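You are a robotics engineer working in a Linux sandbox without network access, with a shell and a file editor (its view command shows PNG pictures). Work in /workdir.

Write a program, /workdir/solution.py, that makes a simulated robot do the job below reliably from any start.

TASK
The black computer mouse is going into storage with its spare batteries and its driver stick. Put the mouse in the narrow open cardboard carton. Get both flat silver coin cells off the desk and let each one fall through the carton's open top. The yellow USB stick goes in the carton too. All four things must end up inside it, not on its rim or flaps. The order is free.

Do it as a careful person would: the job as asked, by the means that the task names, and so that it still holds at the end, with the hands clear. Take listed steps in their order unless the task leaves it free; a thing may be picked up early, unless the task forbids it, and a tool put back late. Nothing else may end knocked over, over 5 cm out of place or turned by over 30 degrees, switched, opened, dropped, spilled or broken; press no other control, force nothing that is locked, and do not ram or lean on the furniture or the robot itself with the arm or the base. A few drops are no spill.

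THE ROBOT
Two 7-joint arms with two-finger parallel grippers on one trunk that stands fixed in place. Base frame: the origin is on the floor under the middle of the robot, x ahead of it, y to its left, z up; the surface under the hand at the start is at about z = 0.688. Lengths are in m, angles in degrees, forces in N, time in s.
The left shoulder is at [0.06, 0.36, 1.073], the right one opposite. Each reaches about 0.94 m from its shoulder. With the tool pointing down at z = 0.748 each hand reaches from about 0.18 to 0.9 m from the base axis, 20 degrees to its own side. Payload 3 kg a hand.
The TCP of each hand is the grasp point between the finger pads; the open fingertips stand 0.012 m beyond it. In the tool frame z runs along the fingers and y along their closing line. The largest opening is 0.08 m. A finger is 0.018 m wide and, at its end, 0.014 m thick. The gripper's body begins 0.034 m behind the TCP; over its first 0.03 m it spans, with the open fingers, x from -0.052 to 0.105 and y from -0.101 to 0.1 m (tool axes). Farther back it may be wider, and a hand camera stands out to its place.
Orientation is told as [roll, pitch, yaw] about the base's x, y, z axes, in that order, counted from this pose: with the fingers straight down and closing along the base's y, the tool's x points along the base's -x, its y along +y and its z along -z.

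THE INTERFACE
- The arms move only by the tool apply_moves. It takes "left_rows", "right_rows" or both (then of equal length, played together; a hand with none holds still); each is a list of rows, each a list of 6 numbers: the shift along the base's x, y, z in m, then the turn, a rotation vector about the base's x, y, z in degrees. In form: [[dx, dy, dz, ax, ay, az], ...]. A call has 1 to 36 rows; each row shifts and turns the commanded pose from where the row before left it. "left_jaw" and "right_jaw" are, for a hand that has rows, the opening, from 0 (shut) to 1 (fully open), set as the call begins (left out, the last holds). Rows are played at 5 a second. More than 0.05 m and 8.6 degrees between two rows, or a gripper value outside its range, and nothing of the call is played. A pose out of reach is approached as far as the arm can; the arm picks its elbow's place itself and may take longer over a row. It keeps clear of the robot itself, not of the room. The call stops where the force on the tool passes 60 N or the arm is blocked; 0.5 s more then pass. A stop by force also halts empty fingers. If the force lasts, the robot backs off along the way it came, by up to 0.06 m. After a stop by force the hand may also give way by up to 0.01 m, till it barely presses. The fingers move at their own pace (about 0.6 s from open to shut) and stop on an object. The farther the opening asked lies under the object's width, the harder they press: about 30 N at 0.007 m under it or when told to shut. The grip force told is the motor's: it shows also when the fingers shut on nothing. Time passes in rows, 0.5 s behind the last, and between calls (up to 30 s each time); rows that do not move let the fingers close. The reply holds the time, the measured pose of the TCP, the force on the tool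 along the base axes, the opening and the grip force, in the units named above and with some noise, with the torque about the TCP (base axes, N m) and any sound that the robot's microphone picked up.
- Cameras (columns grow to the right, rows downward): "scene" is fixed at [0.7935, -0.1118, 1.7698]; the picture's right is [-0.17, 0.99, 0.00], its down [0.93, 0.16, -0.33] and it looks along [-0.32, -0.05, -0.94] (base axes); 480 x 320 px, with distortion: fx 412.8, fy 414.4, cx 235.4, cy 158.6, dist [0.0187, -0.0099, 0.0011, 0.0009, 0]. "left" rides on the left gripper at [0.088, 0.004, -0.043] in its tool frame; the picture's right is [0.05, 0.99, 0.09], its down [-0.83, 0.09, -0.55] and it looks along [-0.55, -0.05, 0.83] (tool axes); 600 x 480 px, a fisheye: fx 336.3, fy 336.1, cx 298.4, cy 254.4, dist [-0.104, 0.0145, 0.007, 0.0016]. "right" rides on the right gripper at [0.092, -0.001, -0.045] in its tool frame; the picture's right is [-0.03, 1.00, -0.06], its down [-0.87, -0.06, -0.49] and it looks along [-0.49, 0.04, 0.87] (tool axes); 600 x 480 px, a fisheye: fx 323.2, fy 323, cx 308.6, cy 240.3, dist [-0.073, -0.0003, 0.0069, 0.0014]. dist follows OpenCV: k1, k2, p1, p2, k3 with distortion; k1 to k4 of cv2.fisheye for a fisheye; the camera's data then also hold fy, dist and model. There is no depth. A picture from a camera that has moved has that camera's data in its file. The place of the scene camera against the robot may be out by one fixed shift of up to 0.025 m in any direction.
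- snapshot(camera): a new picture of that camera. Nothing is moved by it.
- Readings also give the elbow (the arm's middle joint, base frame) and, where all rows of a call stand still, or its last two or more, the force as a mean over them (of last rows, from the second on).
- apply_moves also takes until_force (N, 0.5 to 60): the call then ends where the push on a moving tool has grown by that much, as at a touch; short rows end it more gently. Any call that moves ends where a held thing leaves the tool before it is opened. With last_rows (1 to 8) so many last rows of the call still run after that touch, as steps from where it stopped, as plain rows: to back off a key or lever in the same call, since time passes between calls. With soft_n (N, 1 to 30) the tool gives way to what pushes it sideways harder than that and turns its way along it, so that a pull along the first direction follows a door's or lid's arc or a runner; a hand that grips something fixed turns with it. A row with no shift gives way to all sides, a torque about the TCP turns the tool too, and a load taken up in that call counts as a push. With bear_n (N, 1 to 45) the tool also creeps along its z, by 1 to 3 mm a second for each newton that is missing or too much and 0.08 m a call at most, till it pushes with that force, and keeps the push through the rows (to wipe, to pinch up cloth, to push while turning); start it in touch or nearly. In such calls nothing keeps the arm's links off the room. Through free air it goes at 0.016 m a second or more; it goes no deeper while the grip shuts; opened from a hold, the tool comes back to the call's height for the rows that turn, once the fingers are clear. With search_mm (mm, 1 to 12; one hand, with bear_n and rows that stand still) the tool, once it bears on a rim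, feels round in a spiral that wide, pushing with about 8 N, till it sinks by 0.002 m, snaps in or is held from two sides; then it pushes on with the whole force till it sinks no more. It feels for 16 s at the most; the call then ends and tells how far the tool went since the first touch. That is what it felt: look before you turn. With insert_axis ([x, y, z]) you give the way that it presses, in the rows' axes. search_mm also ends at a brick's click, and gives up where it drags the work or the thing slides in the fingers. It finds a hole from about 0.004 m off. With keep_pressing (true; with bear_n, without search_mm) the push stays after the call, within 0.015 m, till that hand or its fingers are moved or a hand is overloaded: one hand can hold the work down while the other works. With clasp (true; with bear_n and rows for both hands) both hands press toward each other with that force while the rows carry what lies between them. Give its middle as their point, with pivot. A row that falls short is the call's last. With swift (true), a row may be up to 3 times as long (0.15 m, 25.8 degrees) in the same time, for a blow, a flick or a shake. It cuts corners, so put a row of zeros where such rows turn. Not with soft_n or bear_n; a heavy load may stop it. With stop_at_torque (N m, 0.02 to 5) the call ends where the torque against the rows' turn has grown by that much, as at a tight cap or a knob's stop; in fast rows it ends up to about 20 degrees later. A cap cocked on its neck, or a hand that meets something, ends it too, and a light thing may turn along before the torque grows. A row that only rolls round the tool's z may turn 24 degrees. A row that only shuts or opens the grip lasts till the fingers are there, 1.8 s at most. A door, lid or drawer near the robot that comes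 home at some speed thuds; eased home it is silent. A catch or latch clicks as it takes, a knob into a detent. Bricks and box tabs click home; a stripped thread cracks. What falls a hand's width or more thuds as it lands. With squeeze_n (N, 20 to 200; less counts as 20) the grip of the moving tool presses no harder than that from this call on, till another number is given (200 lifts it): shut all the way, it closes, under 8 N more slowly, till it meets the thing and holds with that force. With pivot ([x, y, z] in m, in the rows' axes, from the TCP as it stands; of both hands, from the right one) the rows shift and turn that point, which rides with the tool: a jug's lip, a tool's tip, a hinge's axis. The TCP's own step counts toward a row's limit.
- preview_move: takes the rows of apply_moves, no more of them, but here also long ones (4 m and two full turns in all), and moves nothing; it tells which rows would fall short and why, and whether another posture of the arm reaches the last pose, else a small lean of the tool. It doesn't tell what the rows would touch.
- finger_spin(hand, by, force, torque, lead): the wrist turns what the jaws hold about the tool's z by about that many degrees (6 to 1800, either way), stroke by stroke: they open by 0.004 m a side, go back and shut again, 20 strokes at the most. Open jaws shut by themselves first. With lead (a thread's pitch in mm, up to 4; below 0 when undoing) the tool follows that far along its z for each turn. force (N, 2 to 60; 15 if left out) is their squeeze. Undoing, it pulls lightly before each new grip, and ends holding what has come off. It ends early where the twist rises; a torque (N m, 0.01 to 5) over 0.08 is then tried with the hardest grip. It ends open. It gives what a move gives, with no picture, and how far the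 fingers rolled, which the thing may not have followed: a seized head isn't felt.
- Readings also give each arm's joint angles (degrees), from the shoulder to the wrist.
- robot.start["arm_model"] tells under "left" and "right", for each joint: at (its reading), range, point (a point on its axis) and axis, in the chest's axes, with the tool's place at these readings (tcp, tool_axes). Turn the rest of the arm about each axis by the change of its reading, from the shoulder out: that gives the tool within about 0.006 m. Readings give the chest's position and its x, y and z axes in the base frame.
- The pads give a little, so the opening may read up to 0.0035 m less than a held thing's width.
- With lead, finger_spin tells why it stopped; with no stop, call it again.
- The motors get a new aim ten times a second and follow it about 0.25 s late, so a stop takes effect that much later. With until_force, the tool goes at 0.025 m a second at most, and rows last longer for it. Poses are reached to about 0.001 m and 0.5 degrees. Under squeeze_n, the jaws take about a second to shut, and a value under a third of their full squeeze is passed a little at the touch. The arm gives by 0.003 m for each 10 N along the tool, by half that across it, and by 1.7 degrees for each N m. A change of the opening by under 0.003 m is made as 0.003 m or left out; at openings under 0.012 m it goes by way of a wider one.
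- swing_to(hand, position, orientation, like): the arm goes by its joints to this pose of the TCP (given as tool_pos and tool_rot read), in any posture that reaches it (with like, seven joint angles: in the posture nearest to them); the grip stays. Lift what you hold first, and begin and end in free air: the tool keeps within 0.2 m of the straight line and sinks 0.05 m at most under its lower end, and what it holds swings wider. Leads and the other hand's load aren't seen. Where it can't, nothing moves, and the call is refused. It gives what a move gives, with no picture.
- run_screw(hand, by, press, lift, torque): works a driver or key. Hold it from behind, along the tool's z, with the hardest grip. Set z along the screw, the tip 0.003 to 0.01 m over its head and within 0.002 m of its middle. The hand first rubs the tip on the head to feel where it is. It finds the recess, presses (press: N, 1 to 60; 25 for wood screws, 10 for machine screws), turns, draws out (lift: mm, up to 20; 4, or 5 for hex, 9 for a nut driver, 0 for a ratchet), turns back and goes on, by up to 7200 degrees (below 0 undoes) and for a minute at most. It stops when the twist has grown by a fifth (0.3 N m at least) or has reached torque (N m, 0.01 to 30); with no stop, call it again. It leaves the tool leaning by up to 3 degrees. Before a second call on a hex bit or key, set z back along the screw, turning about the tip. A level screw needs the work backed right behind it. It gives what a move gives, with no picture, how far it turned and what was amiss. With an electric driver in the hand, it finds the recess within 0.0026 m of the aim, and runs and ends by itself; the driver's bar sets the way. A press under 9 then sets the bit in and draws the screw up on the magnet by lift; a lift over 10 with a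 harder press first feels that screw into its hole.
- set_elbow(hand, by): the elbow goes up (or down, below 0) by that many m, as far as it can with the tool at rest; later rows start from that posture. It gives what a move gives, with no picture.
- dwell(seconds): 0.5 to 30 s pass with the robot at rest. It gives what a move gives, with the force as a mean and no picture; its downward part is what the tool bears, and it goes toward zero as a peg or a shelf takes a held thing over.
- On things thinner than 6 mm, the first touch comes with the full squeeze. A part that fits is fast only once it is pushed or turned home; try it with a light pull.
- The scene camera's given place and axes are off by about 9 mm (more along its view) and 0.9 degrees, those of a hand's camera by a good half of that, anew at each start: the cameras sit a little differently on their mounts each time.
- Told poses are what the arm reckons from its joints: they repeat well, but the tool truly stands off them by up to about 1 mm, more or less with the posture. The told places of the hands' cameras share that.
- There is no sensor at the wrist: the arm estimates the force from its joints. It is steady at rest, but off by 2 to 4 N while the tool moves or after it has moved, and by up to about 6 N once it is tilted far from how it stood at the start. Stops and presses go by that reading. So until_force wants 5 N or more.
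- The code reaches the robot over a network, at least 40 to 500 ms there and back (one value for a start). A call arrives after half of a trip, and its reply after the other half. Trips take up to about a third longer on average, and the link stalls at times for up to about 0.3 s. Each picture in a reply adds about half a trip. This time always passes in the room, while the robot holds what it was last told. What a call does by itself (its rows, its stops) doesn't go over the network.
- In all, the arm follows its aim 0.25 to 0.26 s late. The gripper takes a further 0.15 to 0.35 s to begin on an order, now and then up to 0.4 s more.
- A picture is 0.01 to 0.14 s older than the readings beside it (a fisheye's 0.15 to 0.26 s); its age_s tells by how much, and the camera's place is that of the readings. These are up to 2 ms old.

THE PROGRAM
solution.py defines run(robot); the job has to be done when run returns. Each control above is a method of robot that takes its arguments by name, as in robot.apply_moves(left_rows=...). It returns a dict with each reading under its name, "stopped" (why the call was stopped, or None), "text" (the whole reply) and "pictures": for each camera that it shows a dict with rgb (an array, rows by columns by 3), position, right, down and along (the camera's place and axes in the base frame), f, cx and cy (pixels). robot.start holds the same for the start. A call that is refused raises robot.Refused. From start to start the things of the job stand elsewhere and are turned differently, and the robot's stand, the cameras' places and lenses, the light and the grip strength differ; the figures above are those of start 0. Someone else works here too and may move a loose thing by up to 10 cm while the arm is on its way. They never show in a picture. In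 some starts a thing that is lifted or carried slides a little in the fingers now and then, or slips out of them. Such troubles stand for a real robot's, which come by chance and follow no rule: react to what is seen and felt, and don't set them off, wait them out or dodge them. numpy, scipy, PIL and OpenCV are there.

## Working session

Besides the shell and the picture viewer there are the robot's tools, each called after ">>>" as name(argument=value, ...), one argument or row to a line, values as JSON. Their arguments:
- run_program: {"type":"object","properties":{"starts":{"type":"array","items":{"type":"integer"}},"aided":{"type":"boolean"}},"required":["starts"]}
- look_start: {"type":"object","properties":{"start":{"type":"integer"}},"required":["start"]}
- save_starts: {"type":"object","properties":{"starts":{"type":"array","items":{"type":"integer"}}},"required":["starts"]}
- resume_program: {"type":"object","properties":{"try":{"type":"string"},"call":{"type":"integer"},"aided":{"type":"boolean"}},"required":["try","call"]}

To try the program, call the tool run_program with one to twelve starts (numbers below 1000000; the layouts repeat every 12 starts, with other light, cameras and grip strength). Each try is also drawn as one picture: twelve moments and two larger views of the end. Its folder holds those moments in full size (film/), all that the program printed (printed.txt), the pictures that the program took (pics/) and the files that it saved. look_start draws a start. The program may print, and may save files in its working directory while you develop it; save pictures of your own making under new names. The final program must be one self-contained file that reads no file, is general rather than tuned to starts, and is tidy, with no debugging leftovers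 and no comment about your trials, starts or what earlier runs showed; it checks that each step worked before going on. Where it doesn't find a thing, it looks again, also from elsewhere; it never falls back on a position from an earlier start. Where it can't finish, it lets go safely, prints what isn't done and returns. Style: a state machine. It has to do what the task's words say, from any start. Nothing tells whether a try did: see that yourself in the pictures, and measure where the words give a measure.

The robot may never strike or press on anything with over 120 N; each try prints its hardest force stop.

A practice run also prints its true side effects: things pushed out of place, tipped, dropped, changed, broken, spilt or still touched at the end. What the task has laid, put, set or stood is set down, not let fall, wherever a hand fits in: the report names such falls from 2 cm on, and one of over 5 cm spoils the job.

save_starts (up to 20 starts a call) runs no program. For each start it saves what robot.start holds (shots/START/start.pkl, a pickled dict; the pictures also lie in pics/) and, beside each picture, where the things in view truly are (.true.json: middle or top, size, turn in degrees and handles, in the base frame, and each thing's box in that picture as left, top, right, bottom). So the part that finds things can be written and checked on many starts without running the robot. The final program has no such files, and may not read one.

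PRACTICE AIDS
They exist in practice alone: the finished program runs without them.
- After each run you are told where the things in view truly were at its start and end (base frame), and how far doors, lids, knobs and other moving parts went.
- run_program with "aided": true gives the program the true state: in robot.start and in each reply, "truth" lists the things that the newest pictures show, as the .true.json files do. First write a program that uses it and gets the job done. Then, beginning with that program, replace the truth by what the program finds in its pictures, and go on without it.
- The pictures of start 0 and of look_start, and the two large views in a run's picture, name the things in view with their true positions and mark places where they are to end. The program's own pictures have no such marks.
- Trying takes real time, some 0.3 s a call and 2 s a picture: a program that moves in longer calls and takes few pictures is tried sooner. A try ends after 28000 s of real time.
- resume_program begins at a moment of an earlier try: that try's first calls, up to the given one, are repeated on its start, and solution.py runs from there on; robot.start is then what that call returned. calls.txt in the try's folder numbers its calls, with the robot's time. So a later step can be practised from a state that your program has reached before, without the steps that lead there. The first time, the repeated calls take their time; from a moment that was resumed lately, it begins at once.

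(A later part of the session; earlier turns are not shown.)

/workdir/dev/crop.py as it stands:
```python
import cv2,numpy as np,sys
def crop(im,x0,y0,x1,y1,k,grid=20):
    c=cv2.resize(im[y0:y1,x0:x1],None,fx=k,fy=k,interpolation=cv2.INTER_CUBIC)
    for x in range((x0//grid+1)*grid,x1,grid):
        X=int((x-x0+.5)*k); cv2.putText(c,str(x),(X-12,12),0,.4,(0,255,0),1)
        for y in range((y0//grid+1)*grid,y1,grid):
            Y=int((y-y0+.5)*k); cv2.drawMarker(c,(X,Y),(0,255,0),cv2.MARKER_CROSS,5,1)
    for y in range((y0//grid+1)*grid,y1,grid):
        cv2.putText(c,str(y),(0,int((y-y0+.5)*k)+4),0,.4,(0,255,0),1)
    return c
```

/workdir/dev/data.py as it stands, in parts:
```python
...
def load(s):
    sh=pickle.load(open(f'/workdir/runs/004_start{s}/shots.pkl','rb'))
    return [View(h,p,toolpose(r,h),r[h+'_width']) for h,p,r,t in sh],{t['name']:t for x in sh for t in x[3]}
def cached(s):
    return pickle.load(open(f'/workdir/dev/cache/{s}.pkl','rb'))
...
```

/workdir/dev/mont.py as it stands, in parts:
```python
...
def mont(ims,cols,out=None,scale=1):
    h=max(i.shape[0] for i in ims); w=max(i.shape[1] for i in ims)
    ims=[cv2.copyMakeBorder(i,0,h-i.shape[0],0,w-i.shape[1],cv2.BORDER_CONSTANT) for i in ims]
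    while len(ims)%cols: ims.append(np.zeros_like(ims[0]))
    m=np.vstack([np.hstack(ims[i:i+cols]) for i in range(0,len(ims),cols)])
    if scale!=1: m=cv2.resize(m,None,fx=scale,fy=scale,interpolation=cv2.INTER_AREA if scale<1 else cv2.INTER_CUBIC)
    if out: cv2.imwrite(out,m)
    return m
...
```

```bash
cd /workdir && cat dev/src/10_camera.py dev/src/20_carton.py
```

```text
# ---------------------------------------------------------------- cameras

def bilinear(image, uv):
    """Values of an image at pixel places of any shape (..., 2); zero outside."""
    flat = np.asarray(uv, np.float32).reshape(-1, 2)
    rows = max(1, -(-len(flat) // 1024))
    grid = np.zeros((rows * 1024, 2), np.float32)
    grid[:len(flat)] = flat
    values = cv2.remap(image, grid.reshape(rows, 1024, 2), None, cv2.INTER_LINEAR)
    return values.reshape((-1,) + image.shape[2:])[:len(flat)].reshape(np.shape(uv)[:-1] + image.shape[2:])


def plane_grid(centre, half, cell, z):
    """Points of a level square patch; rows run along x and columns along y."""
    steps = np.arange(-round(half / cell), round(half / cell) + 1) * cell
    x, y = np.meshgrid(centre[0] + steps, centre[1] + steps, indexing="ij")
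    return np.stack([x, y, np.full_like(x, z)], -1)


class View:
    """One fisheye picture from a hand camera, with its told and its corrected pose."""

    def __init__(self, hand, picture, tool, opening):
        self.hand, self.tool, self.opening = hand, tool, opening
        self.rgb = np.ascontiguousarray(picture["rgb"], np.uint8)
        u, _, vt = np.linalg.svd(np.array([picture["right"], picture["down"], picture["along"]], float).T)
        self.told = self.pose = Pose(picture["position"], u @ vt)
        self.focal = np.array([picture["f"], picture.get("fy", picture["f"])], float)
        self.centre = np.array([picture["cx"], picture["cy"]], float)
        self.dist = np.r_[np.array(picture.get("dist", []), float), np.zeros(5)]
        self.fisheye = picture.get("model") == "fisheye"
        self.lit = self._image_circle()
        self.features = None
        self.set_pose(self.told)

    def _image_circle(self):
        rows, cols = np.indices(self.rgb.shape[:2])
        radius = np.hypot(cols - self.centre[0], rows - self.centre[1]).astype(int)
        bright = cv2.blur(self.rgb, (3, 3)).max(axis=2) > 25
        share = np.bincount(radius.ravel(), bright.ravel()) / np.maximum(np.bincount(radius.ravel()), 1)
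        return radius < np.max(np.flatnonzero(share > 0.05), initial=250) - 5

    def set_pose(self, pose):
        """Takes a corrected pose and masks out the camera's own hand."""
        self.pose = pose
        own = np.zeros(self.rgb.shape[:2], np.uint8)
        for low, high in hand_boxes(self.opening)[:VISIBLE_BOXES]:
            for face in box_faces(low - 0.002, high + 0.002):
                cv2.fillPoly(own, [np.round(self.project(self.tool.out(face))).astype(np.int32)], 1)
        self.valid = (self.lit & (own == 0)).astype(np.float32)
        self.valid[[0, 1, -2, -1], :] = self.valid[:, [0, 1, -2, -1]] = 0

    def _radius(self, angle):
        if self.fisheye:
            return angle * np.polyval(np.r_[self.dist[3::-1], 1], np.minimum(angle, 1.35) ** 2)
        tangent = np.tan(np.minimum(angle, 1.4))
        return tangent * np.polyval(np.r_[self.dist[[4, 1, 0]], 1], np.minimum(tangent, 1.3) ** 2)

    def project(self, points):
        q = self.pose.into(points)
        off_axis = np.hypot(q[..., 0], q[..., 1]) + 1e-12
        scale = self._radius(np.arctan2(off_axis, q[..., 2])) / off_axis
        return q[..., :2] * scale[..., None] * self.focal + self.centre

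    def local_rays(self, uv):
        m = (np.asarray(uv, float) - self.centre) / self.focal
        radius = np.linalg.norm(m, axis=-1, keepdims=True) + 1e-12
        table = np.linspace(0, 1.4, 700)
        angle = np.interp(radius, self._radius(table), table)
        return np.concatenate([m * np.sin(angle) / radius, np.cos(angle)], -1)

    def sees(self, points):
        return bilinear(self.valid, self.project(points)) > 0.99

    def colours(self, points):
        """The colours at these places and whether the picture shows them."""
        uv = self.project(points)
        return bilinear(self.rgb, uv), bilinear(self.valid, uv) > 0.99

    def find_features(self, z):
        """Upright SIFT features of the picture as it would look from straight above."""
        drop = self.pose.p[2] - z
        cell = drop / 330
        grid = plane_grid(self.pose.p + 0.6 * drop * self.pose.R[:, 2], 1.2 * drop, cell, z)
        rgb, seen = self.colours(grid)
        grey = (255 * (cv2.cvtColor(rgb, cv2.COLOR_RGB2GRAY) / 255) ** 0.7).astype(np.uint8)
        sift = cv2.SIFT_create(2000, contrastThreshold=0.015)
        found = sift.detect(grey, cv2.erode(seen.astype(np.uint8), np.ones((15, 15), np.uint8)))
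        upright = [cv2.KeyPoint(x, y, size, 0, 0, octave) for (x, y), size, octave
                   in sorted({(k.pt, k.size, k.octave) for k in found if k.size < 14})]
        if len(upright) < 10:
            return
        upright, descriptors = sift.compute(grey, upright)
        places = grid[0, 0] + cell * np.array([[k.pt[1] - 0.25, k.pt[0] - 0.25, 0] for k in upright])
        self.features = (unit(self.pose.into(places)), descriptors)


class Survey:
    """Matches features between views to find the cameras' mounting errors and a point cloud."""

    MOUNT_SIGMA = np.array([0.005] * 3 + [0.009] * 3)
    VIEW_SIGMA = np.array([0.0003] * 3 + [0.0005] * 3)

    def __init__(self):
        self.views, self.matches = [], []
        self.mount = {hand: np.zeros(6) for hand in HANDS}
        self.cloud = np.zeros((0, 3))

    def correct(self, view):
        view.set_pose(view.told.nudged(self.mount[view.hand]))
        return view

    def add(self, view, z):
        view.find_features(z)
        if view.features is None:
            return
        for i, other in enumerate(self.views):
            pairs = self._match(other, view)
            if len(pairs) >= 8:
                self.matches.append((i, len(self.views), pairs))
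        self.views.append(view)

    @staticmethod
    def _match(a, b):
        base = b.pose.p - a.pose.p
        if np.linalg.norm(base) < 0.02:
            return []
        da, db = (np.sqrt(v.features[1] / (v.features[1].sum(1, keepdims=True) + 1)) for v in (a, b))
        distance = np.sqrt(np.maximum(2 - 2 * da @ db.T, 0))
        i, j = np.arange(len(da)), distance.argmin(1)
        good = (distance[i, j] < 0.8 * np.partition(distance, 1, axis=1)[:, 1]) & (distance.argmin(0)[j] == i)
        ray_a, ray_b = a.features[0] @ a.pose.R.T, b.features[0][j] @ b.pose.R.T
        good &= np.abs((unit(np.cross(base, ray_a)) * ray_b).sum(1)) < 0.09
        return np.c_[i, j][good]

    def _tracks(self):
        """For each observation of a matched feature: its track, its view and its ray."""
        first = np.cumsum([0] + [len(v.features[0]) for v in self.views])
        links = np.vstack([pairs + [first[i], first[j]] for i, j, pairs in self.matches])
        graph = sparse.coo_matrix((np.ones(len(links)), links.T), shape=(first[-1],) * 2)
        track = connected_components(graph, directed=False)[1]
        view = np.repeat(np.arange(len(self.views)), np.diff(first))
        size = np.bincount(track)
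        distinct = np.bincount(np.unique(np.c_[track, view], axis=0)[:, 0])
        keep = ((size > 1) & (size == distinct))[track]
        rays = np.vstack([v.features[0] for v in self.views])
        return np.unique(track[keep], return_inverse=True)[1], view[keep], rays[keep]

    def adjust(self):
        """Robust bundle adjustment of both mounts and of a small error for each view."""
        if not self.matches:
            return
        track, view, local = self._tracks()
        count, n = len(self.views), len(track)
        owner = np.eye(2)[[HANDS.index(v.hand) for v in self.views]]
        spread = np.kron(np.c_[owner, np.eye(count)], np.eye(6))
        prior = 1 / np.r_[np.tile(self.MOUNT_SIGMA, 2), np.tile(self.VIEW_SIGMA, count)] ** 2
        state = np.r_[self.mount["left"], self.mount["right"], np.zeros(6 * count)]
        gather = sparse.csr_matrix((np.ones(n), (track, np.arange(n))))
        weight = np.ones(n)
        for tolerance in (12, 8, 5, 3, 2, 1.2, 0.8, 0.8, 0.8):
            poses = [v.told.nudged(e) for v, e in zip(self.views, (spread @ state).reshape(-1, 6))]
            R, p = np.array([q.R for q in poses])[view], np.array([q.p for q in poses])[view]
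            ray = np.einsum("nij,nj->ni", R, local)
            across = np.eye(3) - ray[:, :, None] * ray[:, None, :]
            for _ in range(2):
                block = across * weight[:, None, None]
                inverse = np.linalg.inv((gather @ block.reshape(n, 9)).reshape(-1, 3, 3) + 1e-9 * np.eye(3))
                points = np.einsum("nij,nj->ni", inverse, gather @ np.einsum("nij,nj->ni", block, p))
                depth = ((points[track] - p) * ray).sum(1)
                miss = np.einsum("nij,nj->ni", across, points[track] - p)
                pixels_per_m = 330 / np.clip(depth, 0.08, 3)
                error = np.where((depth > 0.08) & (depth < 3), np.linalg.norm(miss, axis=1) * pixels_per_m, 100)
                used, weight = weight, pixels_per_m ** 2 / (1 + (error / tolerance) ** 2) ** 2
            root = np.sqrt(used)[:, None, None]
            spin = np.cross(ray[:, :, None], R, axis=1) * depth[:, None, None]
            by_view = sparse.bsr_matrix((np.concatenate([-across @ R, spin], 2) * root, view, np.arange(n + 1)),
                                        shape=(3 * n, 6 * count))
            by_point = sparse.bsr_matrix((across * root, track, np.arange(n + 1)))
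            mixed = by_point.T @ by_view
            inverse = sparse.bsr_matrix((inverse, np.arange(len(points)), np.arange(len(points) + 1)))
            reduced = (by_view.T @ by_view).toarray() - (mixed.T @ inverse @ mixed).toarray()
            slope = spread.T @ (by_view.T @ (miss * root[:, 0]).ravel()) + prior * state
            state -= np.linalg.solve(spread.T @ reduced @ spread + np.diag(prior), slope)
        self.mount = {"left": state[:6], "right": state[6:12]}
        for v, e in zip(self.views, (spread @ state).reshape(-1, 6)):
            v.set_pose(v.told.nudged(e))
        seen = gather @ np.ones(n)
        parallax = 1 - np.linalg.norm(gather @ ray, axis=1) / seen
        self.cloud = points[(seen >= 3) & (gather @ (error > 1.0) == 0) & (parallax > 0.004)]


# ---------------------------------------------------------------- fitting shapes to edges

def desk_height(cloud):
    """The lowest well-filled level of the point cloud above the floor."""
    z = np.sort(cloud[cloud[:, 2] > 0.4, 2])
    if len(z) < 30:
        return None
    count = np.searchsorted(z, z + 0.003) - np.searchsorted(z, z - 0.003)
    height = z[np.argmax(count >= 0.3 * count.max())]
    for _ in range(8):
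        height = z[np.abs(z - height) < 0.0025].mean()
    return float(height)


def find_edges(view, pieces, reach):
    """Looks across short 3-D line pieces (n, 2, 3) for an edge within so many pixels.

    Gives the edge's pixel place, its normal, its offset and a strength from 0 to 1."""
    t = np.linspace(0.08, 0.92, 9)[None, :, None]
    uv = view.project(pieces[:, :1] * (1 - t) + pieces[:, 1:] * t)
    normal = unit(uv[:, -1] - uv[:, 0])[:, ::-1] * [1, -1]
    offsets = np.arange(-reach - 2, reach + 2.1, 0.5)
    probe = uv[:, :, None] + offsets[:, None] * normal[:, None, None]
    profile = np.sqrt(bilinear(view.rgb, probe) + np.float32(10))
    steps = profile[:, :, 3:] - profile[:, :, :-3]
    slope = np.linalg.norm(steps.mean(1), axis=2)
    clutter = steps.var(1).sum(2)[:, 1:-1]
    before, here, after = slope[:, :-2], slope[:, 1:-1], slope[:, 2:]
    at = offsets[1:-4] + 0.75
    strength = here ** 2 / (here ** 2 + 0.2 ** 2 + 0.6 * clutter) * ((here >= before) & (here > after))
    best = (strength * here ** 0.3 * np.exp(-0.5 * (at / (0.7 * reach)) ** 2)).argmax(1)
    before, here, after, strength = (a[np.arange(len(best)), best] for a in (before, here, after, strength))
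    offset = at[best] + np.clip(0.25 * (after - before) / (2 * here - before - after + 1e-9), -0.5, 0.5)
    seen = bilinear(view.valid, uv).min(1) > 0.99
    return uv[:, 4] + offset[:, None] * normal, normal, offset, strength * seen


def fit_shape(shape, views, sigma, reaches):
    """Moves a shape till its outlines lie on edges in all views.

    sigma tells how far its place, its turn (radians) and its scale may be off."""
    sigma = np.asarray(sigma, float)

    def moved(x):
        return type(shape)(shape.pose.nudged(x * sigma), shape.scale + x[6] * sigma[6])

    x = np.zeros(7)
    for reach in reaches:
        now, targets = moved(x), []
        for view in views:
            pieces = now.outline(view)
            if len(pieces):
                uv, normal, _, strength = find_edges(view, now.place(pieces), reach)
                targets.append((view, pieces.mean(1), uv, normal, strength))

        def residuals(y):
            trial, parts = moved(y), [y]
            for view, middles, uv, normal, strength in targets:
                miss = ((view.project(trial.place(middles)) - uv) * normal).sum(1)
                parts.append(strength * miss / np.sqrt(1 + (miss / (0.4 * reach)) ** 2))
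            return np.concatenate(parts)

        x = least_squares(residuals, x, method="lm", max_nfev=60).x
    return moved(x)


def edge_support(shape, views, pixels=1.2):
    """The share of a shape's visible outline that lies on edges."""
    total, count = 0.0, 0
    for view in views:
        pieces = shape.place(shape.outline(view))
        pieces = pieces[view.sees(pieces).all(1)]
        if len(pieces):
            _, _, offset, strength = find_edges(view, pieces, 3)
            slack = pixels + 0.25 / np.linalg.norm(pieces[:, 0] - view.pose.p, axis=1)
            total += (strength * (np.abs(offset) < slack)).sum()
            count += len(pieces)
    return total / max(count, 12)


class Shape:
    """A rigid thing of known proportions, at a pose and a scale."""

    def __init__(self, pose, scale):
        self.pose, self.scale = pose, scale

    def place(self, points):
        return self.pose.out(np.asarray(points, float) * self.scale)

    def own(self, points):
        return self.pose.into(points) / self.scale


# ---------------------------------------------------------------- the carton

class Carton(Shape):
    """An open box: x runs along it, the lid stands up at +y, a small flap leans in at each end."""

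    HALF_LENGTH, HALF_WIDTH, RIM = 0.069, 0.0343, 0.113
    FLAP = (0.048, 0.028, 0.1375)       # top corner of an end flap
    LID = (0.069, 0.0432, 0.178)        # top corner of the lid
    TUCK = (0.051, 0.033, 0.192)        # top corner of the lid's tongue

    @classmethod
    def sheets(cls):
        """The card as parallelograms, each a corner and two sides."""
        a, b, h = cls.HALF_LENGTH, cls.HALF_WIDTH, cls.RIM
        (fx, fy, fz), (_, ly, lz), (tx, ty, tz) = cls.FLAP, cls.LID, cls.TUCK
        sheets = [[(-a, b, h), (2 * a, 0, 0), (0, ly - b, lz - h)],
                  [(-tx, ly, lz), (2 * tx, 0, 0), (0, ty - ly, tz - lz)]]
        for side in (-1, 1):
            sheets += [[(-a, side * b, 0), (2 * a, 0, 0), (0, 0, h)],
                       [(side * a, -b, 0), (0, 2 * b, 0), (0, 0, h)],
                       [(side * a, -fy, h), (0, 2 * fy, 0), (side * (fx - a), 0, fz - h)]]
        return np.array(sheets, float)

    @classmethod
    def edges(cls):
        """The free edges and folds of the card, cut into short pieces."""
        lines = {}
        for number, (o, u, v) in enumerate(cls.sheets()):
            sides = [(o + v, o + u + v), (o, o + v), (o + u, o + u + v)] + ([(o, o + u)] if number != 1 else [])
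            lines.update({tuple(np.round(p + q, 4)): (p, q) for p, q in sides})
        pieces = []
        for p, q in lines.values():
            stops = np.linspace(p, q, 1 + max(1, round(np.linalg.norm(q - p) / 0.024)))
            pieces += zip(stops[:-1], stops[1:])
        return np.array(pieces)

    @classmethod
    def hides_own(cls, eye, points):
        """Whether card lies between the eye and each point, all in the carton's own frame."""
        o, u, v = cls.sheets().transpose(1, 0, 2)
        to_sheet = np.linalg.inv(np.stack([u, v, unit(np.cross(u, v))], 2))
        near = np.einsum("sij,nsj->nsi", to_sheet, points[:, None] - o)
        far = np.einsum("sij,sj->si", to_sheet, eye - o)
        crosses = (near[..., 2] * far[:, 2] < 0) & (np.abs(near[..., 2]) > 0.001)
        share = near[..., 2:] / np.where(crosses, near[..., 2] - far[:, 2], 1)[..., None]
        at = (near + share * (far - near))[..., :2]
        return (crosses & (np.abs(at - 0.5) < 0.51).all(2)).any(1)

    def hides(self, eye, points):
        return self.hides_own(self.own(eye), self.own(points).reshape(-1, 3))

    def outline(self, view):
        return CARTON_EDGES[~self.hides_own(self.own(view.pose.p), CARTON_EDGES.mean(1))]

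    def surface(self, spacing):
        points = []
        for o, u, v in self.sheets():
            i, j = (np.linspace(0, 1, 2 + int(np.linalg.norm(side) / spacing)) for side in (u, v))
            points.append((o + i[:, None, None] * u + j[:, None] * v).reshape(-1, 3))
        return self.place(np.vstack(points))

    def covers(self, points, margin=0.0):
        """Whether points lie over the carton's footprint."""
        half = np.array([self.HALF_LENGTH, self.HALF_WIDTH]) * self.scale + margin
        return (np.abs(self.pose.into(points)[..., :2]) < half).all(-1)

    @property
    def mouth(self):
        return self.place([0, 0, self.FLAP[2]])

    @property
    def top(self):
        return self.pose.p[2] + self.TUCK[2] * self.scale + 0.003


CARTON_EDGES = Carton.edges()


def straight_edge_maps(view, z, directions):
    """The view from straight above: for each direction, where a long light edge runs that way."""
    drop = view.pose.p[2] - z
    cell = drop / 260
    grid = plane_grid(view.pose.p + 0.5 * drop * view.pose.R[:, 2], 1.6 * drop, cell, z)
    rgb, seen = view.colours(grid)
    seen = cv2.erode(seen.astype(np.uint8), np.ones((7, 7), np.uint8))
    image = cv2.GaussianBlur(np.sqrt(rgb + np.float32(10)), (0, 0), 0.9)
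    grey, tint = image.mean(2), image[..., 0] - image[..., 2]
    along_x, along_y = np.gradient(np.dstack([grey, 0.6 * tint]), axis=(0, 1))
    size = np.sqrt((along_x ** 2 + along_y ** 2).sum(2) + np.float32(0.04 ** 2))
    bright = float(np.percentile(grey[seen > 0], 85)) if seen.any() else 1.0
    light = np.clip((cv2.medianBlur(grey, 5) / bright - 0.45) / 0.2, 0, 1)
    weight = (seen * cv2.dilate(light, np.ones((5, 5), np.uint8)) / size)[..., None]
    along_x, along_y = along_x * weight, along_y * weight
    maps = {}
    for direction in directions:
        c, s, _ = map(float, level(direction))
        kernel = np.zeros((29, 29), np.float32)
        for step in np.linspace(-14, 14, 113):
            kernel[round(14 + step * c), round(14 + step * s)] += 1 / 113
        line = cv2.filter2D(cv2.addWeighted(along_y, c, along_x, -s, 0), -1, kernel) ** 2
        line = cv2.dilate(line[..., 0] + line[..., 1], np.ones((5, 5), np.uint8))
        maps[direction] = cv2.GaussianBlur(line, (0, 0), 1.2)[::2, ::2].copy()
    dark = cv2.blur((1 - light) * seen, (7, 7))[::2, ::2].copy()
    return maps, dark, grid[0, 0, :2], 2 * cell


def carton_probes():
    """Points on the carton's level edges: (side that shows it, point, direction or None for dark, weight)."""
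    (fx, _, fz), (_, ly, lz), (_, ty, tz) = Carton.FLAP, Carton.LID, Carton.TUCK
    a, b, h = Carton.HALF_LENGTH, Carton.HALF_WIDTH, Carton.RIM
    probes = []
    for end in (-a, a):
        for side, y, z, weight in (("any", ly, lz, 1), ("any", ty, tz, 1), ("front", -b, h, 1), ("front", -b, 0, 0.5),
                                   ("back", b, h, 1.5), ("back", b, 0, 1)):
            probes += [(side, (0.42 * end, y, z), 0, weight), (side, (1.6 * end, y, z), 0, -0.6 * weight)]
        probes += [("any", (np.sign(end) * fx, 0, fz), 90, 0.7), ("any", (end, 0, h), 90, 0.7),
                   ("any", (end, 0, 0), 90, 0.4), ("any", (0.7 * end, (b + ly) / 2, (h + lz) / 2), None, -1)]
    return probes


def carton_guesses(views, z, centre, half, scales, count):
    """The best places and headings for the carton's level edges, by search on a grid."""
    cell, headings, probes = 0.005, range(0, 360, 5), carton_probes()
    grid = plane_grid(centre, half, cell, z)
    score = np.zeros((len(scales), len(headings)) + grid.shape[:2], np.float32)
    for view in views:
        eye = view.pose.p
        if eye[2] < z + Carton.TUCK[2] * max(scales) + 0.02:
            continue
        maps, dark, origin, map_cell = straight_edge_maps(view, z + Carton.RIM, range(0, 180, 5))
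        for j, yaw in enumerate(headings):
            R = turn(Z, yaw)
            behind = (eye - grid) @ R[:, 1] > 0.08
            for i, scale in enumerate(scales):
                sums = {"any": 0, "front": 0, "back": 0}
                for side, point, direction, weight in probes:
                    first = grid[0, 0] + scale * R @ point
                    zoom = (eye[2] - z - Carton.RIM) / (eye[2] - first[2])
                    row, col = (eye[:2] + zoom * (first - eye)[:2] - origin) / map_cell
                    k = zoom * cell / map_cell
                    source = dark if direction is None else maps[(yaw + direction) % 180]
                    sums[side] += weight * cv2.warpAffine(source, np.array([[k, 0, col], [0, k, row]]), behind.shape,
                                                          flags=cv2.INTER_LINEAR | cv2.WARP_INVERSE_MAP)
                score[i, j] += sums["any"] + np.where(behind, sums["back"], sums["front"])
    best_scale, score = score.argmax(0), score.max(0)
    peaks = np.argwhere(score == ndimage.maximum_filter(score, 3, mode="wrap"))
    peaks = peaks[np.argsort(-score[tuple(peaks.T)])[:count]]
    return [Carton(Pose(grid[row, col], turn(Z, headings[j])), scales[best_scale[j, row, col]]) for j, row, col in peaks]


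def refine_carton(carton, views, reaches=(6, 4, 3, 2), scale_sigma=0.02):
    return fit_shape(carton, views, [0.01, 0.01, 0.0006, 0.006, 0.006, 0.1, scale_sigma], reaches)


def find_carton(views, z, centre, half, scales=(0.94, 1.0, 1.06, 1.12, 1.18, 1.24)):
    """The carton that fits the views best within a square, and how well it fits."""
    guesses = carton_guesses(views, z, centre, half, scales, 200)
    guesses.sort(key=lambda guess: -edge_support(guess, views, 2.5))
    fits = [refine_carton(guess, views, scale_sigma=0.02 if len(scales) > 1 else 0.0003) for guess in guesses[:12]]
    supports = [edge_support(fit, views) for fit in fits]
    return fits[int(np.argmax(supports))], max(supports)
```

```bash
cd /workdir && cat dev/lib0.py dev/data.py dev/build.sh; cat dev/t.py; cat dev/mont.py
```

```text
import numpy as np, cv2, pickle
from scipy.spatial.transform import Rotation as Rot
R0=np.diag([-1.,1,-1])
def rpy2R(r): return Rot.from_euler('xyz',r,degrees=True).as_matrix()@R0
class Bot:
    def __init__(s,robot):
        s.r=robot; s.last=robot.start
        s.p={h:np.array(s.last[h+'_tool_pos']) for h in('left','right')}
        s.R={h:rpy2R(s.last[h+'_tool_rot']) for h in('left','right')}
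        s.shots=[]
    def rows(s,h,p,R,step=0.04,astep=8):
        d=np.array(p)-s.p[h]; rv=Rot.from_matrix(R@s.R[h].T).as_rotvec(degrees=True)
        n=int(max(1,np.ceil(np.linalg.norm(d)/step),np.ceil(np.linalg.norm(rv)/astep)))
        return [list(map(float,np.r_[d/n,rv/n]))]*n
    def go(s,h,p,R=None,jaw=None,step=0.04,astep=8,**kw):
        R=s.R[h] if R is None else R
        rows=s.rows(h,p,R,step,astep)
        while rows:
            a={h+'_rows':rows[:36]}; rows=rows[36:]
            if jaw is not None: a[h+'_jaw']=jaw
            s.last=s.r.apply_moves(**a,**kw)
            if s.last['stopped']: break
        s.p[h]=np.array(s.last[h+'_tool_pos']); s.R[h]=rpy2R(s.last[h+'_tool_rot'])
        e=np.linalg.norm(s.p[h]-p)
        print('go',h,np.round(p,3),'err %.4f'%e,s.last[h+'_tool_rot'],s.last['stopped'],s.last[h+'_wrist_force'],s.last[h+'_width'],s.last[h+'_joint angles'])
        return s.last
    def snap(s,c):
        r=s.r.snapshot(camera=c); s.shots.append(r); return r
    def save(s): pickle.dump(s.shots,open('shots.pkl','wb'))
def T(rep): return {t['name']:t for t in rep['truth']}
import pickle,sys,time,glob,os
sys.path.insert(0,'/workdir/dev')
from sol import *
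from mont import mont
np.set_printoptions(precision=4,suppress=True,linewidth=200)
def toolpose(r,h): return Pose(r[h+'_tool_pos'],Rotation.from_euler('xyz',r[h+'_tool_rot'],degrees=True).as_matrix()@TOOL_DOWN)
def load(s):
    sh=pickle.load(open(f'/workdir/runs/004_start{s}/shots.pkl','rb'))
    return [View(h,p,toolpose(r,h),r[h+'_width']) for h,p,r,t in sh],{t['name']:t for x in sh for t in x[3]}
def cached(s):
    return pickle.load(open(f'/workdir/dev/cache/{s}.pkl','rb'))
def carton_err(c,T):
    t=T['open game pad carton']; ctr=c.place([0,0.0047,0.0965])
    return np.round((ctr-t['centre'])*1e3,1),round(wrap(heading(c.pose.R[:,0])-t['yaw']),1),round(c.scale-t['size'][2]/.193,3),round(np.degrees(np.arccos(c.pose.R[2,2])),1),t['tilt']
def draw(v,shape,k=2,pad=20,size=None):
    im=cv2.resize(v.rgb[:,:,::-1],None,fx=k,fy=k,interpolation=cv2.INTER_CUBIC)
    uv=(v.project(shape.place(shape.outline(v)))+.5)*k-.5
    for a,b in uv: cv2.line(im,tuple(np.round((a*.7+b*.3)*8).astype(int)),tuple(np.round((a*.3+b*.7)*8).astype(int)),(0,255,0),1,cv2.LINE_AA,3)
    lo=np.clip(uv.reshape(-1,2).min(0)-pad,0,[im.shape[1]-20,im.shape[0]-20]).astype(int); hi=np.maximum((uv.reshape(-1,2).max(0)+pad).astype(int),lo+20)
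    im=im[lo[1]:hi[1],lo[0]:hi[0]]
    if size: f=size/max(im.shape[:2]); im=cv2.resize(im,None,fx=f,fy=f,interpolation=cv2.INTER_AREA)
    return im
cd /workdir/dev; cat src/*.py > sol.py
from data import *
import cam0
from crop import crop
S,V,T=cached(0)
d='/workdir/runs/003_start0/pics/'
ims=[]
for f,yaw,w,box in(('018',0,.08,(150,220,360,480)),('010',90,.08,(100,240,360,480)),('022',0,.08,(110,160,350,420))):
    v=View('left',cam0.loadpic(d+f+'_left.png'),Pose(),0.08); v.pose=v.told.nudged(S.mount['left'])
    tool=Pose([.5,-.15,.98],turn(Z,yaw)@TOOL_DOWN); k=3
    im=cv2.resize(((v.rgb[:,:,::-1]/255.)**.5*255).astype(np.uint8),None,fx=k,fy=k,interpolation=cv2.INTER_CUBIC)
    for lo,hi in hand_boxes(w):
        for fa in box_faces(lo,hi): cv2.polylines(im,[np.round((v.project(tool.out(fa))+.5)*k).astype(np.int32)],True,(0,255,0),1)
    ims.append(im[box[1]*k:box[3]*k,box[0]*k:box[2]*k])
mont(ims,3,'a.png',0.8)
C=[]
for s in range(20):
    st=pickle.load(open(f'/workdir/shots/{s}/start.pkl','rb'))
    for h in HANDS: t=toolpose(st,h); p=st['pictures'][h]; C.append(np.r_[t.into(p['position']),p['along']@t.R,p['f']])
print(np.min(C,0),np.max(C,0))
import cv2,numpy as np,sys
def mont(ims,cols,out=None,scale=1):
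    h=max(i.shape[0] for i in ims); w=max(i.shape[1] for i in ims)
    ims=[cv2.copyMakeBorder(i,0,h-i.shape[0],0,w-i.shape[1],cv2.BORDER_CONSTANT) for i in ims]
    while len(ims)%cols: ims.append(np.zeros_like(ims[0]))
    m=np.vstack([np.hstack(ims[i:i+cols]) for i in range(0,len(ims),cols)])
    if scale!=1: m=cv2.resize(m,None,fx=scale,fy=scale,interpolation=cv2.INTER_AREA if scale<1 else cv2.INTER_CUBIC)
    if out: cv2.imwrite(out,m)
    return m
if __name__=='__main__':
    mont([cv2.imread(f) for f in sys.argv[4:]],int(sys.argv[2]),sys.argv[1],float(sys.argv[3]))
```

```bash
cd /workdir && ls runs/002_start0 runs/004_start7 start0 start0/pics pics | head -80; python3 - <<'E'
import pickle
st=pickle.load(open('shots/0/start.pkl','rb'))
print(st.keys())
import json
print(json.dumps(st['arm_model'])[:3000])
E
```

```text
pics:

runs/002_start0:
calls.txt
film
film.png
pics
printed.txt
shots.pkl
solution.py

runs/004_start7:
calls.txt
film
film.png
pics
printed.txt
shots.pkl
solution.py

start0:
pics

start0/pics:
000_left.json
000_left.png
000_right.json
000_right.png
000_scene.json
000_scene.png
dict_keys(['stopped', 'text', 'time', 'left_tool_pos', 'left_tool_rot', 'left_wrist_force', 'left_moment', 'left_width', 'left_grasp_force', 'left_joint angles', 'left_elbow', 'right_tool_pos', 'right_tool_rot', 'right_wrist_force', 'right_moment', 'right_width', 'right_grasp_force', 'right_joint angles', 'right_elbow', 'chest position', 'chest axes', 'pictures', 'arm_model'])
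{"left": {"at": [12.71, 0.03, 4.8, 100.18, -0.01, 79.79, 17.51], "range": [[-164.0, 164.0], [-99.0, 99.0], [-164.0, 164.0], [6.0, 174.0], [-164.0, 164.0], [-33.0, 179.0], [-209.0, 119.0]], "point": [[0.06, 0.36, 0.0], [0.06, 0.36, 0.0], [0.0602, 0.36, 0.316], [0.1389, 0.3351, 0.316], [0.5132, 0.217, 0.3291], [0.5132, 0.217, 0.3291], [0.5971, 0.1905, 0.2221]], "axis": [[0.0, 0.0, -1.0], [0.2201, 0.9755, 0.0], [-0.0006, 0.0001, -1.0], [0.3009, 0.9537, -0.0001], [-0.9385, 0.2962, 0.1773], [0.3009, 0.9536, 0.0001], [0.0, -0.0001, 1.0]], "slides": [false, false, false, false, false, false, false], "tcp": [0.5971, 0.1905, 0.1221], "tool_axes": [[-1.0, 0.0, 0.0], [0.0, 1.0, 0.0001], [0.0, 0.0001, -1.0]]}, "right": {"at": [5.63, -12.42, 5.26, 119.95, 1.18, 72.41, 10.35], "range": [[-164.0, 164.0], [-99.0, 99.0], [-164.0, 164.0], [6.0, 174.0], [-164.0, 164.0], [-33.0, 179.0], [-209.0, 119.0]], "point": [[0.06, -0.36, 0.0], [0.06, -0.36, 0.0], [-0.0076, -0.3667, 0.3086], [0.0715, -0.3513, 0.3263], [0.4557, -0.279, 0.2889], [0.4557, -0.279, 0.2889], [0.5423, -0.2631, 0.1819]], "axis": [[0.0, 0.0, 1.0], [-0.0981, 0.9952, 0.0], [-0.214, -0.0211, 0.9766], [-0.1867, 0.9822, -0.0197], [0.9376, 0.1722, -0.3021], [-0.1807, 0.9835, -0.0001], [0.0002, -0.0001, -1.0]], "slides": [false, false, false, false, false, false, false], "tcp": [0.5423, -0.2631, 0.0819], "tool_axes": [[-1.0, -0.001, -0.0002], [-0.001, 1.0, -0.0001], [0.0002, -0.0001, -1.0]]}}
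```

View /workdir/start0/pics/000_scene.png

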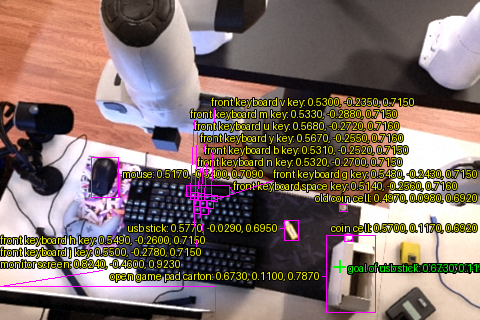

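```bash
cd /workdir/dev && sh build.sh && cat > t.py <<'E'
from data import *
ims=[]
for s in (0,3,7,9):
    S,V,T=cached(s)
    R=[v for v in V if v.hand=='right']
    for i in (1,4,6): ims.append(R[i].rgb[:,:,::-1])
    print(s,[np.round(v.tool.p,2) for v in R])
mont(ims,3,'a.png',0.8)
for s in range(12):
    S,V,T=cached(s)
    print(s,*[(k[:8],np.round(T[k]['centre'],3).tolist(),round(T[k]['yaw'])) for k in ('mouse','open game pad carton','coin cell','old coin cell','usb stick') if k in T])
print(T.keys())
E
python3 t.py
```

```text
0 [array([ 0.54, -0.26,  1.15]), array([ 0.57, -0.26,  1.12]), array([ 0.52, -0.33,  1.13]), array([ 0.52, -0.19,  1.13]), array([ 0.5 , -0.38,  1.02]), array([ 0.5 , -0.54,  1.05]), array([ 0.34, -0.44,  1.05])]
3 [array([0.48, 0.02, 1.3 ]), array([0.51, 0.02, 1.26]), array([ 0.46, -0.05,  1.28]), array([0.46, 0.09, 1.28]), array([ 0.5 , -0.17,  1.11]), array([ 0.5 , -0.33,  1.14]), array([ 0.34, -0.23,  1.14])]
7 [array([ 0.46, -0.31,  1.21]), array([ 0.49, -0.31,  1.16]), array([ 0.44, -0.38,  1.19]), array([ 0.44, -0.24,  1.19]), array([ 0.58, -0.49,  1.11]), array([ 0.58, -0.65,  1.14]), array([ 0.42, -0.55,  1.14])]
9 [array([ 0.6 , -0.29,  1.11]), array([ 0.63, -0.29,  1.07]), array([ 0.58, -0.36,  1.09]), array([ 0.58, -0.22,  1.09]), array([ 0.51, -0.32,  1.03]), array([ 0.51, -0.48,  1.06]), array([ 0.35, -0.38,  1.06])]
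0 ('mouse', [0.517, -0.54, 0.709], -86) ('open gam', [0.673, 0.11, 0.787], 178) ('coin cel', [0.57, 0.117, 0.692], 112) ('old coin', [0.497, 0.098, 0.692], 3) ('usb stic', [0.577, -0.029, 0.695], -53)
1 ('mouse', [0.485, -0.579, 0.747], -89) ('open gam', [0.602, 0.093, 0.829], 165) ('coin cel', [0.485, -0.042, 0.729], -95) ('old coin', [0.504, 0.111, 0.729], 103) ('usb stic', [0.578, -0.049, 0.732], -61)
2 ('mouse', [0.676, -0.359, 0.818], -78) ('open gam', [0.798, 0.316, 0.908], 127) ('coin cel', [0.561, 0.3, 0.799], -136) ('old coin', [0.704, 0.246, 0.799], -166) ('usb stic', [0.661, 0.241, 0.802], -157)
3 ('mouse', [0.519, -0.329, 0.805], -77) ('open gam', [0.69, 0.49, 0.892], 87) ('coin cel', [0.427, 0.21, 0.786], 10) ('old coin', [0.423, 0.28, 0.786], -80) ('usb stic', [0.493, 0.266, 0.788], 123)
4 ('mouse', [0.564, -0.567, 0.816], -82) ('open gam', [0.78, 0.244, 0.906], 67) ('coin cel', [0.502, 0.194, 0.796], 144) ('old coin', [0.567, 0.17, 0.796], -98) ('usb stic', [0.589, 0.028, 0.799], -171)
5 ('mouse', [0.666, -0.562, 0.746], -76) ('open gam', [0.732, 0.125, 0.828], 156) ('coin cel', [0.553, 0.082, 0.728], -100) ('old coin', [0.628, 0.127, 0.728], 20) ('usb stic', [0.627, -0.024, 0.73], 166)
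6 ('mouse', [0.419, -0.37, 0.819], -88) ('open gam', [0.685, 0.287, 0.909], 54) ('coin cel', [0.383, 0.384, 0.799], -149) ('old coin', [0.382, 0.272, 0.799], 135) ('usb stic', [0.487, 0.213, 0.802], 99)
7 ('mouse', [0.599, -0.653, 0.797], -82) ('open gam', [0.867, -0.008, 0.883], -14) ('coin cel', [0.632, -0.012, 0.778], 10) ('old coin', [0.608, 0.098, 0.778], -44) ('usb stic', [0.646, -0.072, 0.781], 2)
8 ('mouse', [0.515, -0.578, 0.779], -87) ('open gam', [0.55, 0.141, 0.866], 65) ('coin cel', [0.699, 0.026, 0.76], -179) ('old coin', [0.679, 0.056, 0.76], -157) ('usb stic', [0.601, -0.018, 0.763], 159)
9 ('mouse', [0.532, -0.479, 0.719], -81) ('open gam', [0.75, 0.101, 0.796], -119) ('coin cel', [0.501, -0.031, 0.702], 166) ('old coin', [0.499, 0.188, 0.702], 110) ('usb stic', [0.567, 0.038, 0.704], 124)
10 ('mouse', [0.606, -0.463, 0.739], -78) ('open gam', [0.662, 0.202, 0.819], 155) ('coin cel', [0.528, 0.224, 0.721], -125) ('old coin', [0.632, 0.025, 0.721], 66) ('usb stic', [0.61, 0.082, 0.724], -34)
11 ('mouse', [0.583, -0.618, 0.79], -88) ('open gam', [0.889, -0.015, 0.876], -5) ('coin cel', [0.782, 0.118, 0.771], -62) ('old coin', [0.638, 0.108, 0.771], 68) ('usb stic', [0.68, -0.037, 0.774], -51)
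dict_keys(['mouse', 'open game pad carton', 'old coin cell', 'coin cell', 'usb stick', 'front keyboard right control key', 'front keyboard left arrow key', 'front keyboard menu key', 'front keyboard down arrow key', 'front keyboard right shift key', 'front keyboard up arrow key', 'front keyboard function key', 'front keyboard right arrow key', 'microphone gain knob', 'front keyboard enter key', 'front keyboard slash key', 'microphone', 'battery tester test button', 'tester remote', 'battery tester', 'mouse left button', 'mouse right button', 'grey game pad right stick', 'microphone light button', 'microphone mute button', 'rear keyboard left control key', 'front keyboard escape key', 'front keyboard backtick key', 'front keyboard tab key', 'front keyboard caps lock key', 'rear keyboard left shift key', 'front keyboard one key', 'rear keyboard system key'])
```

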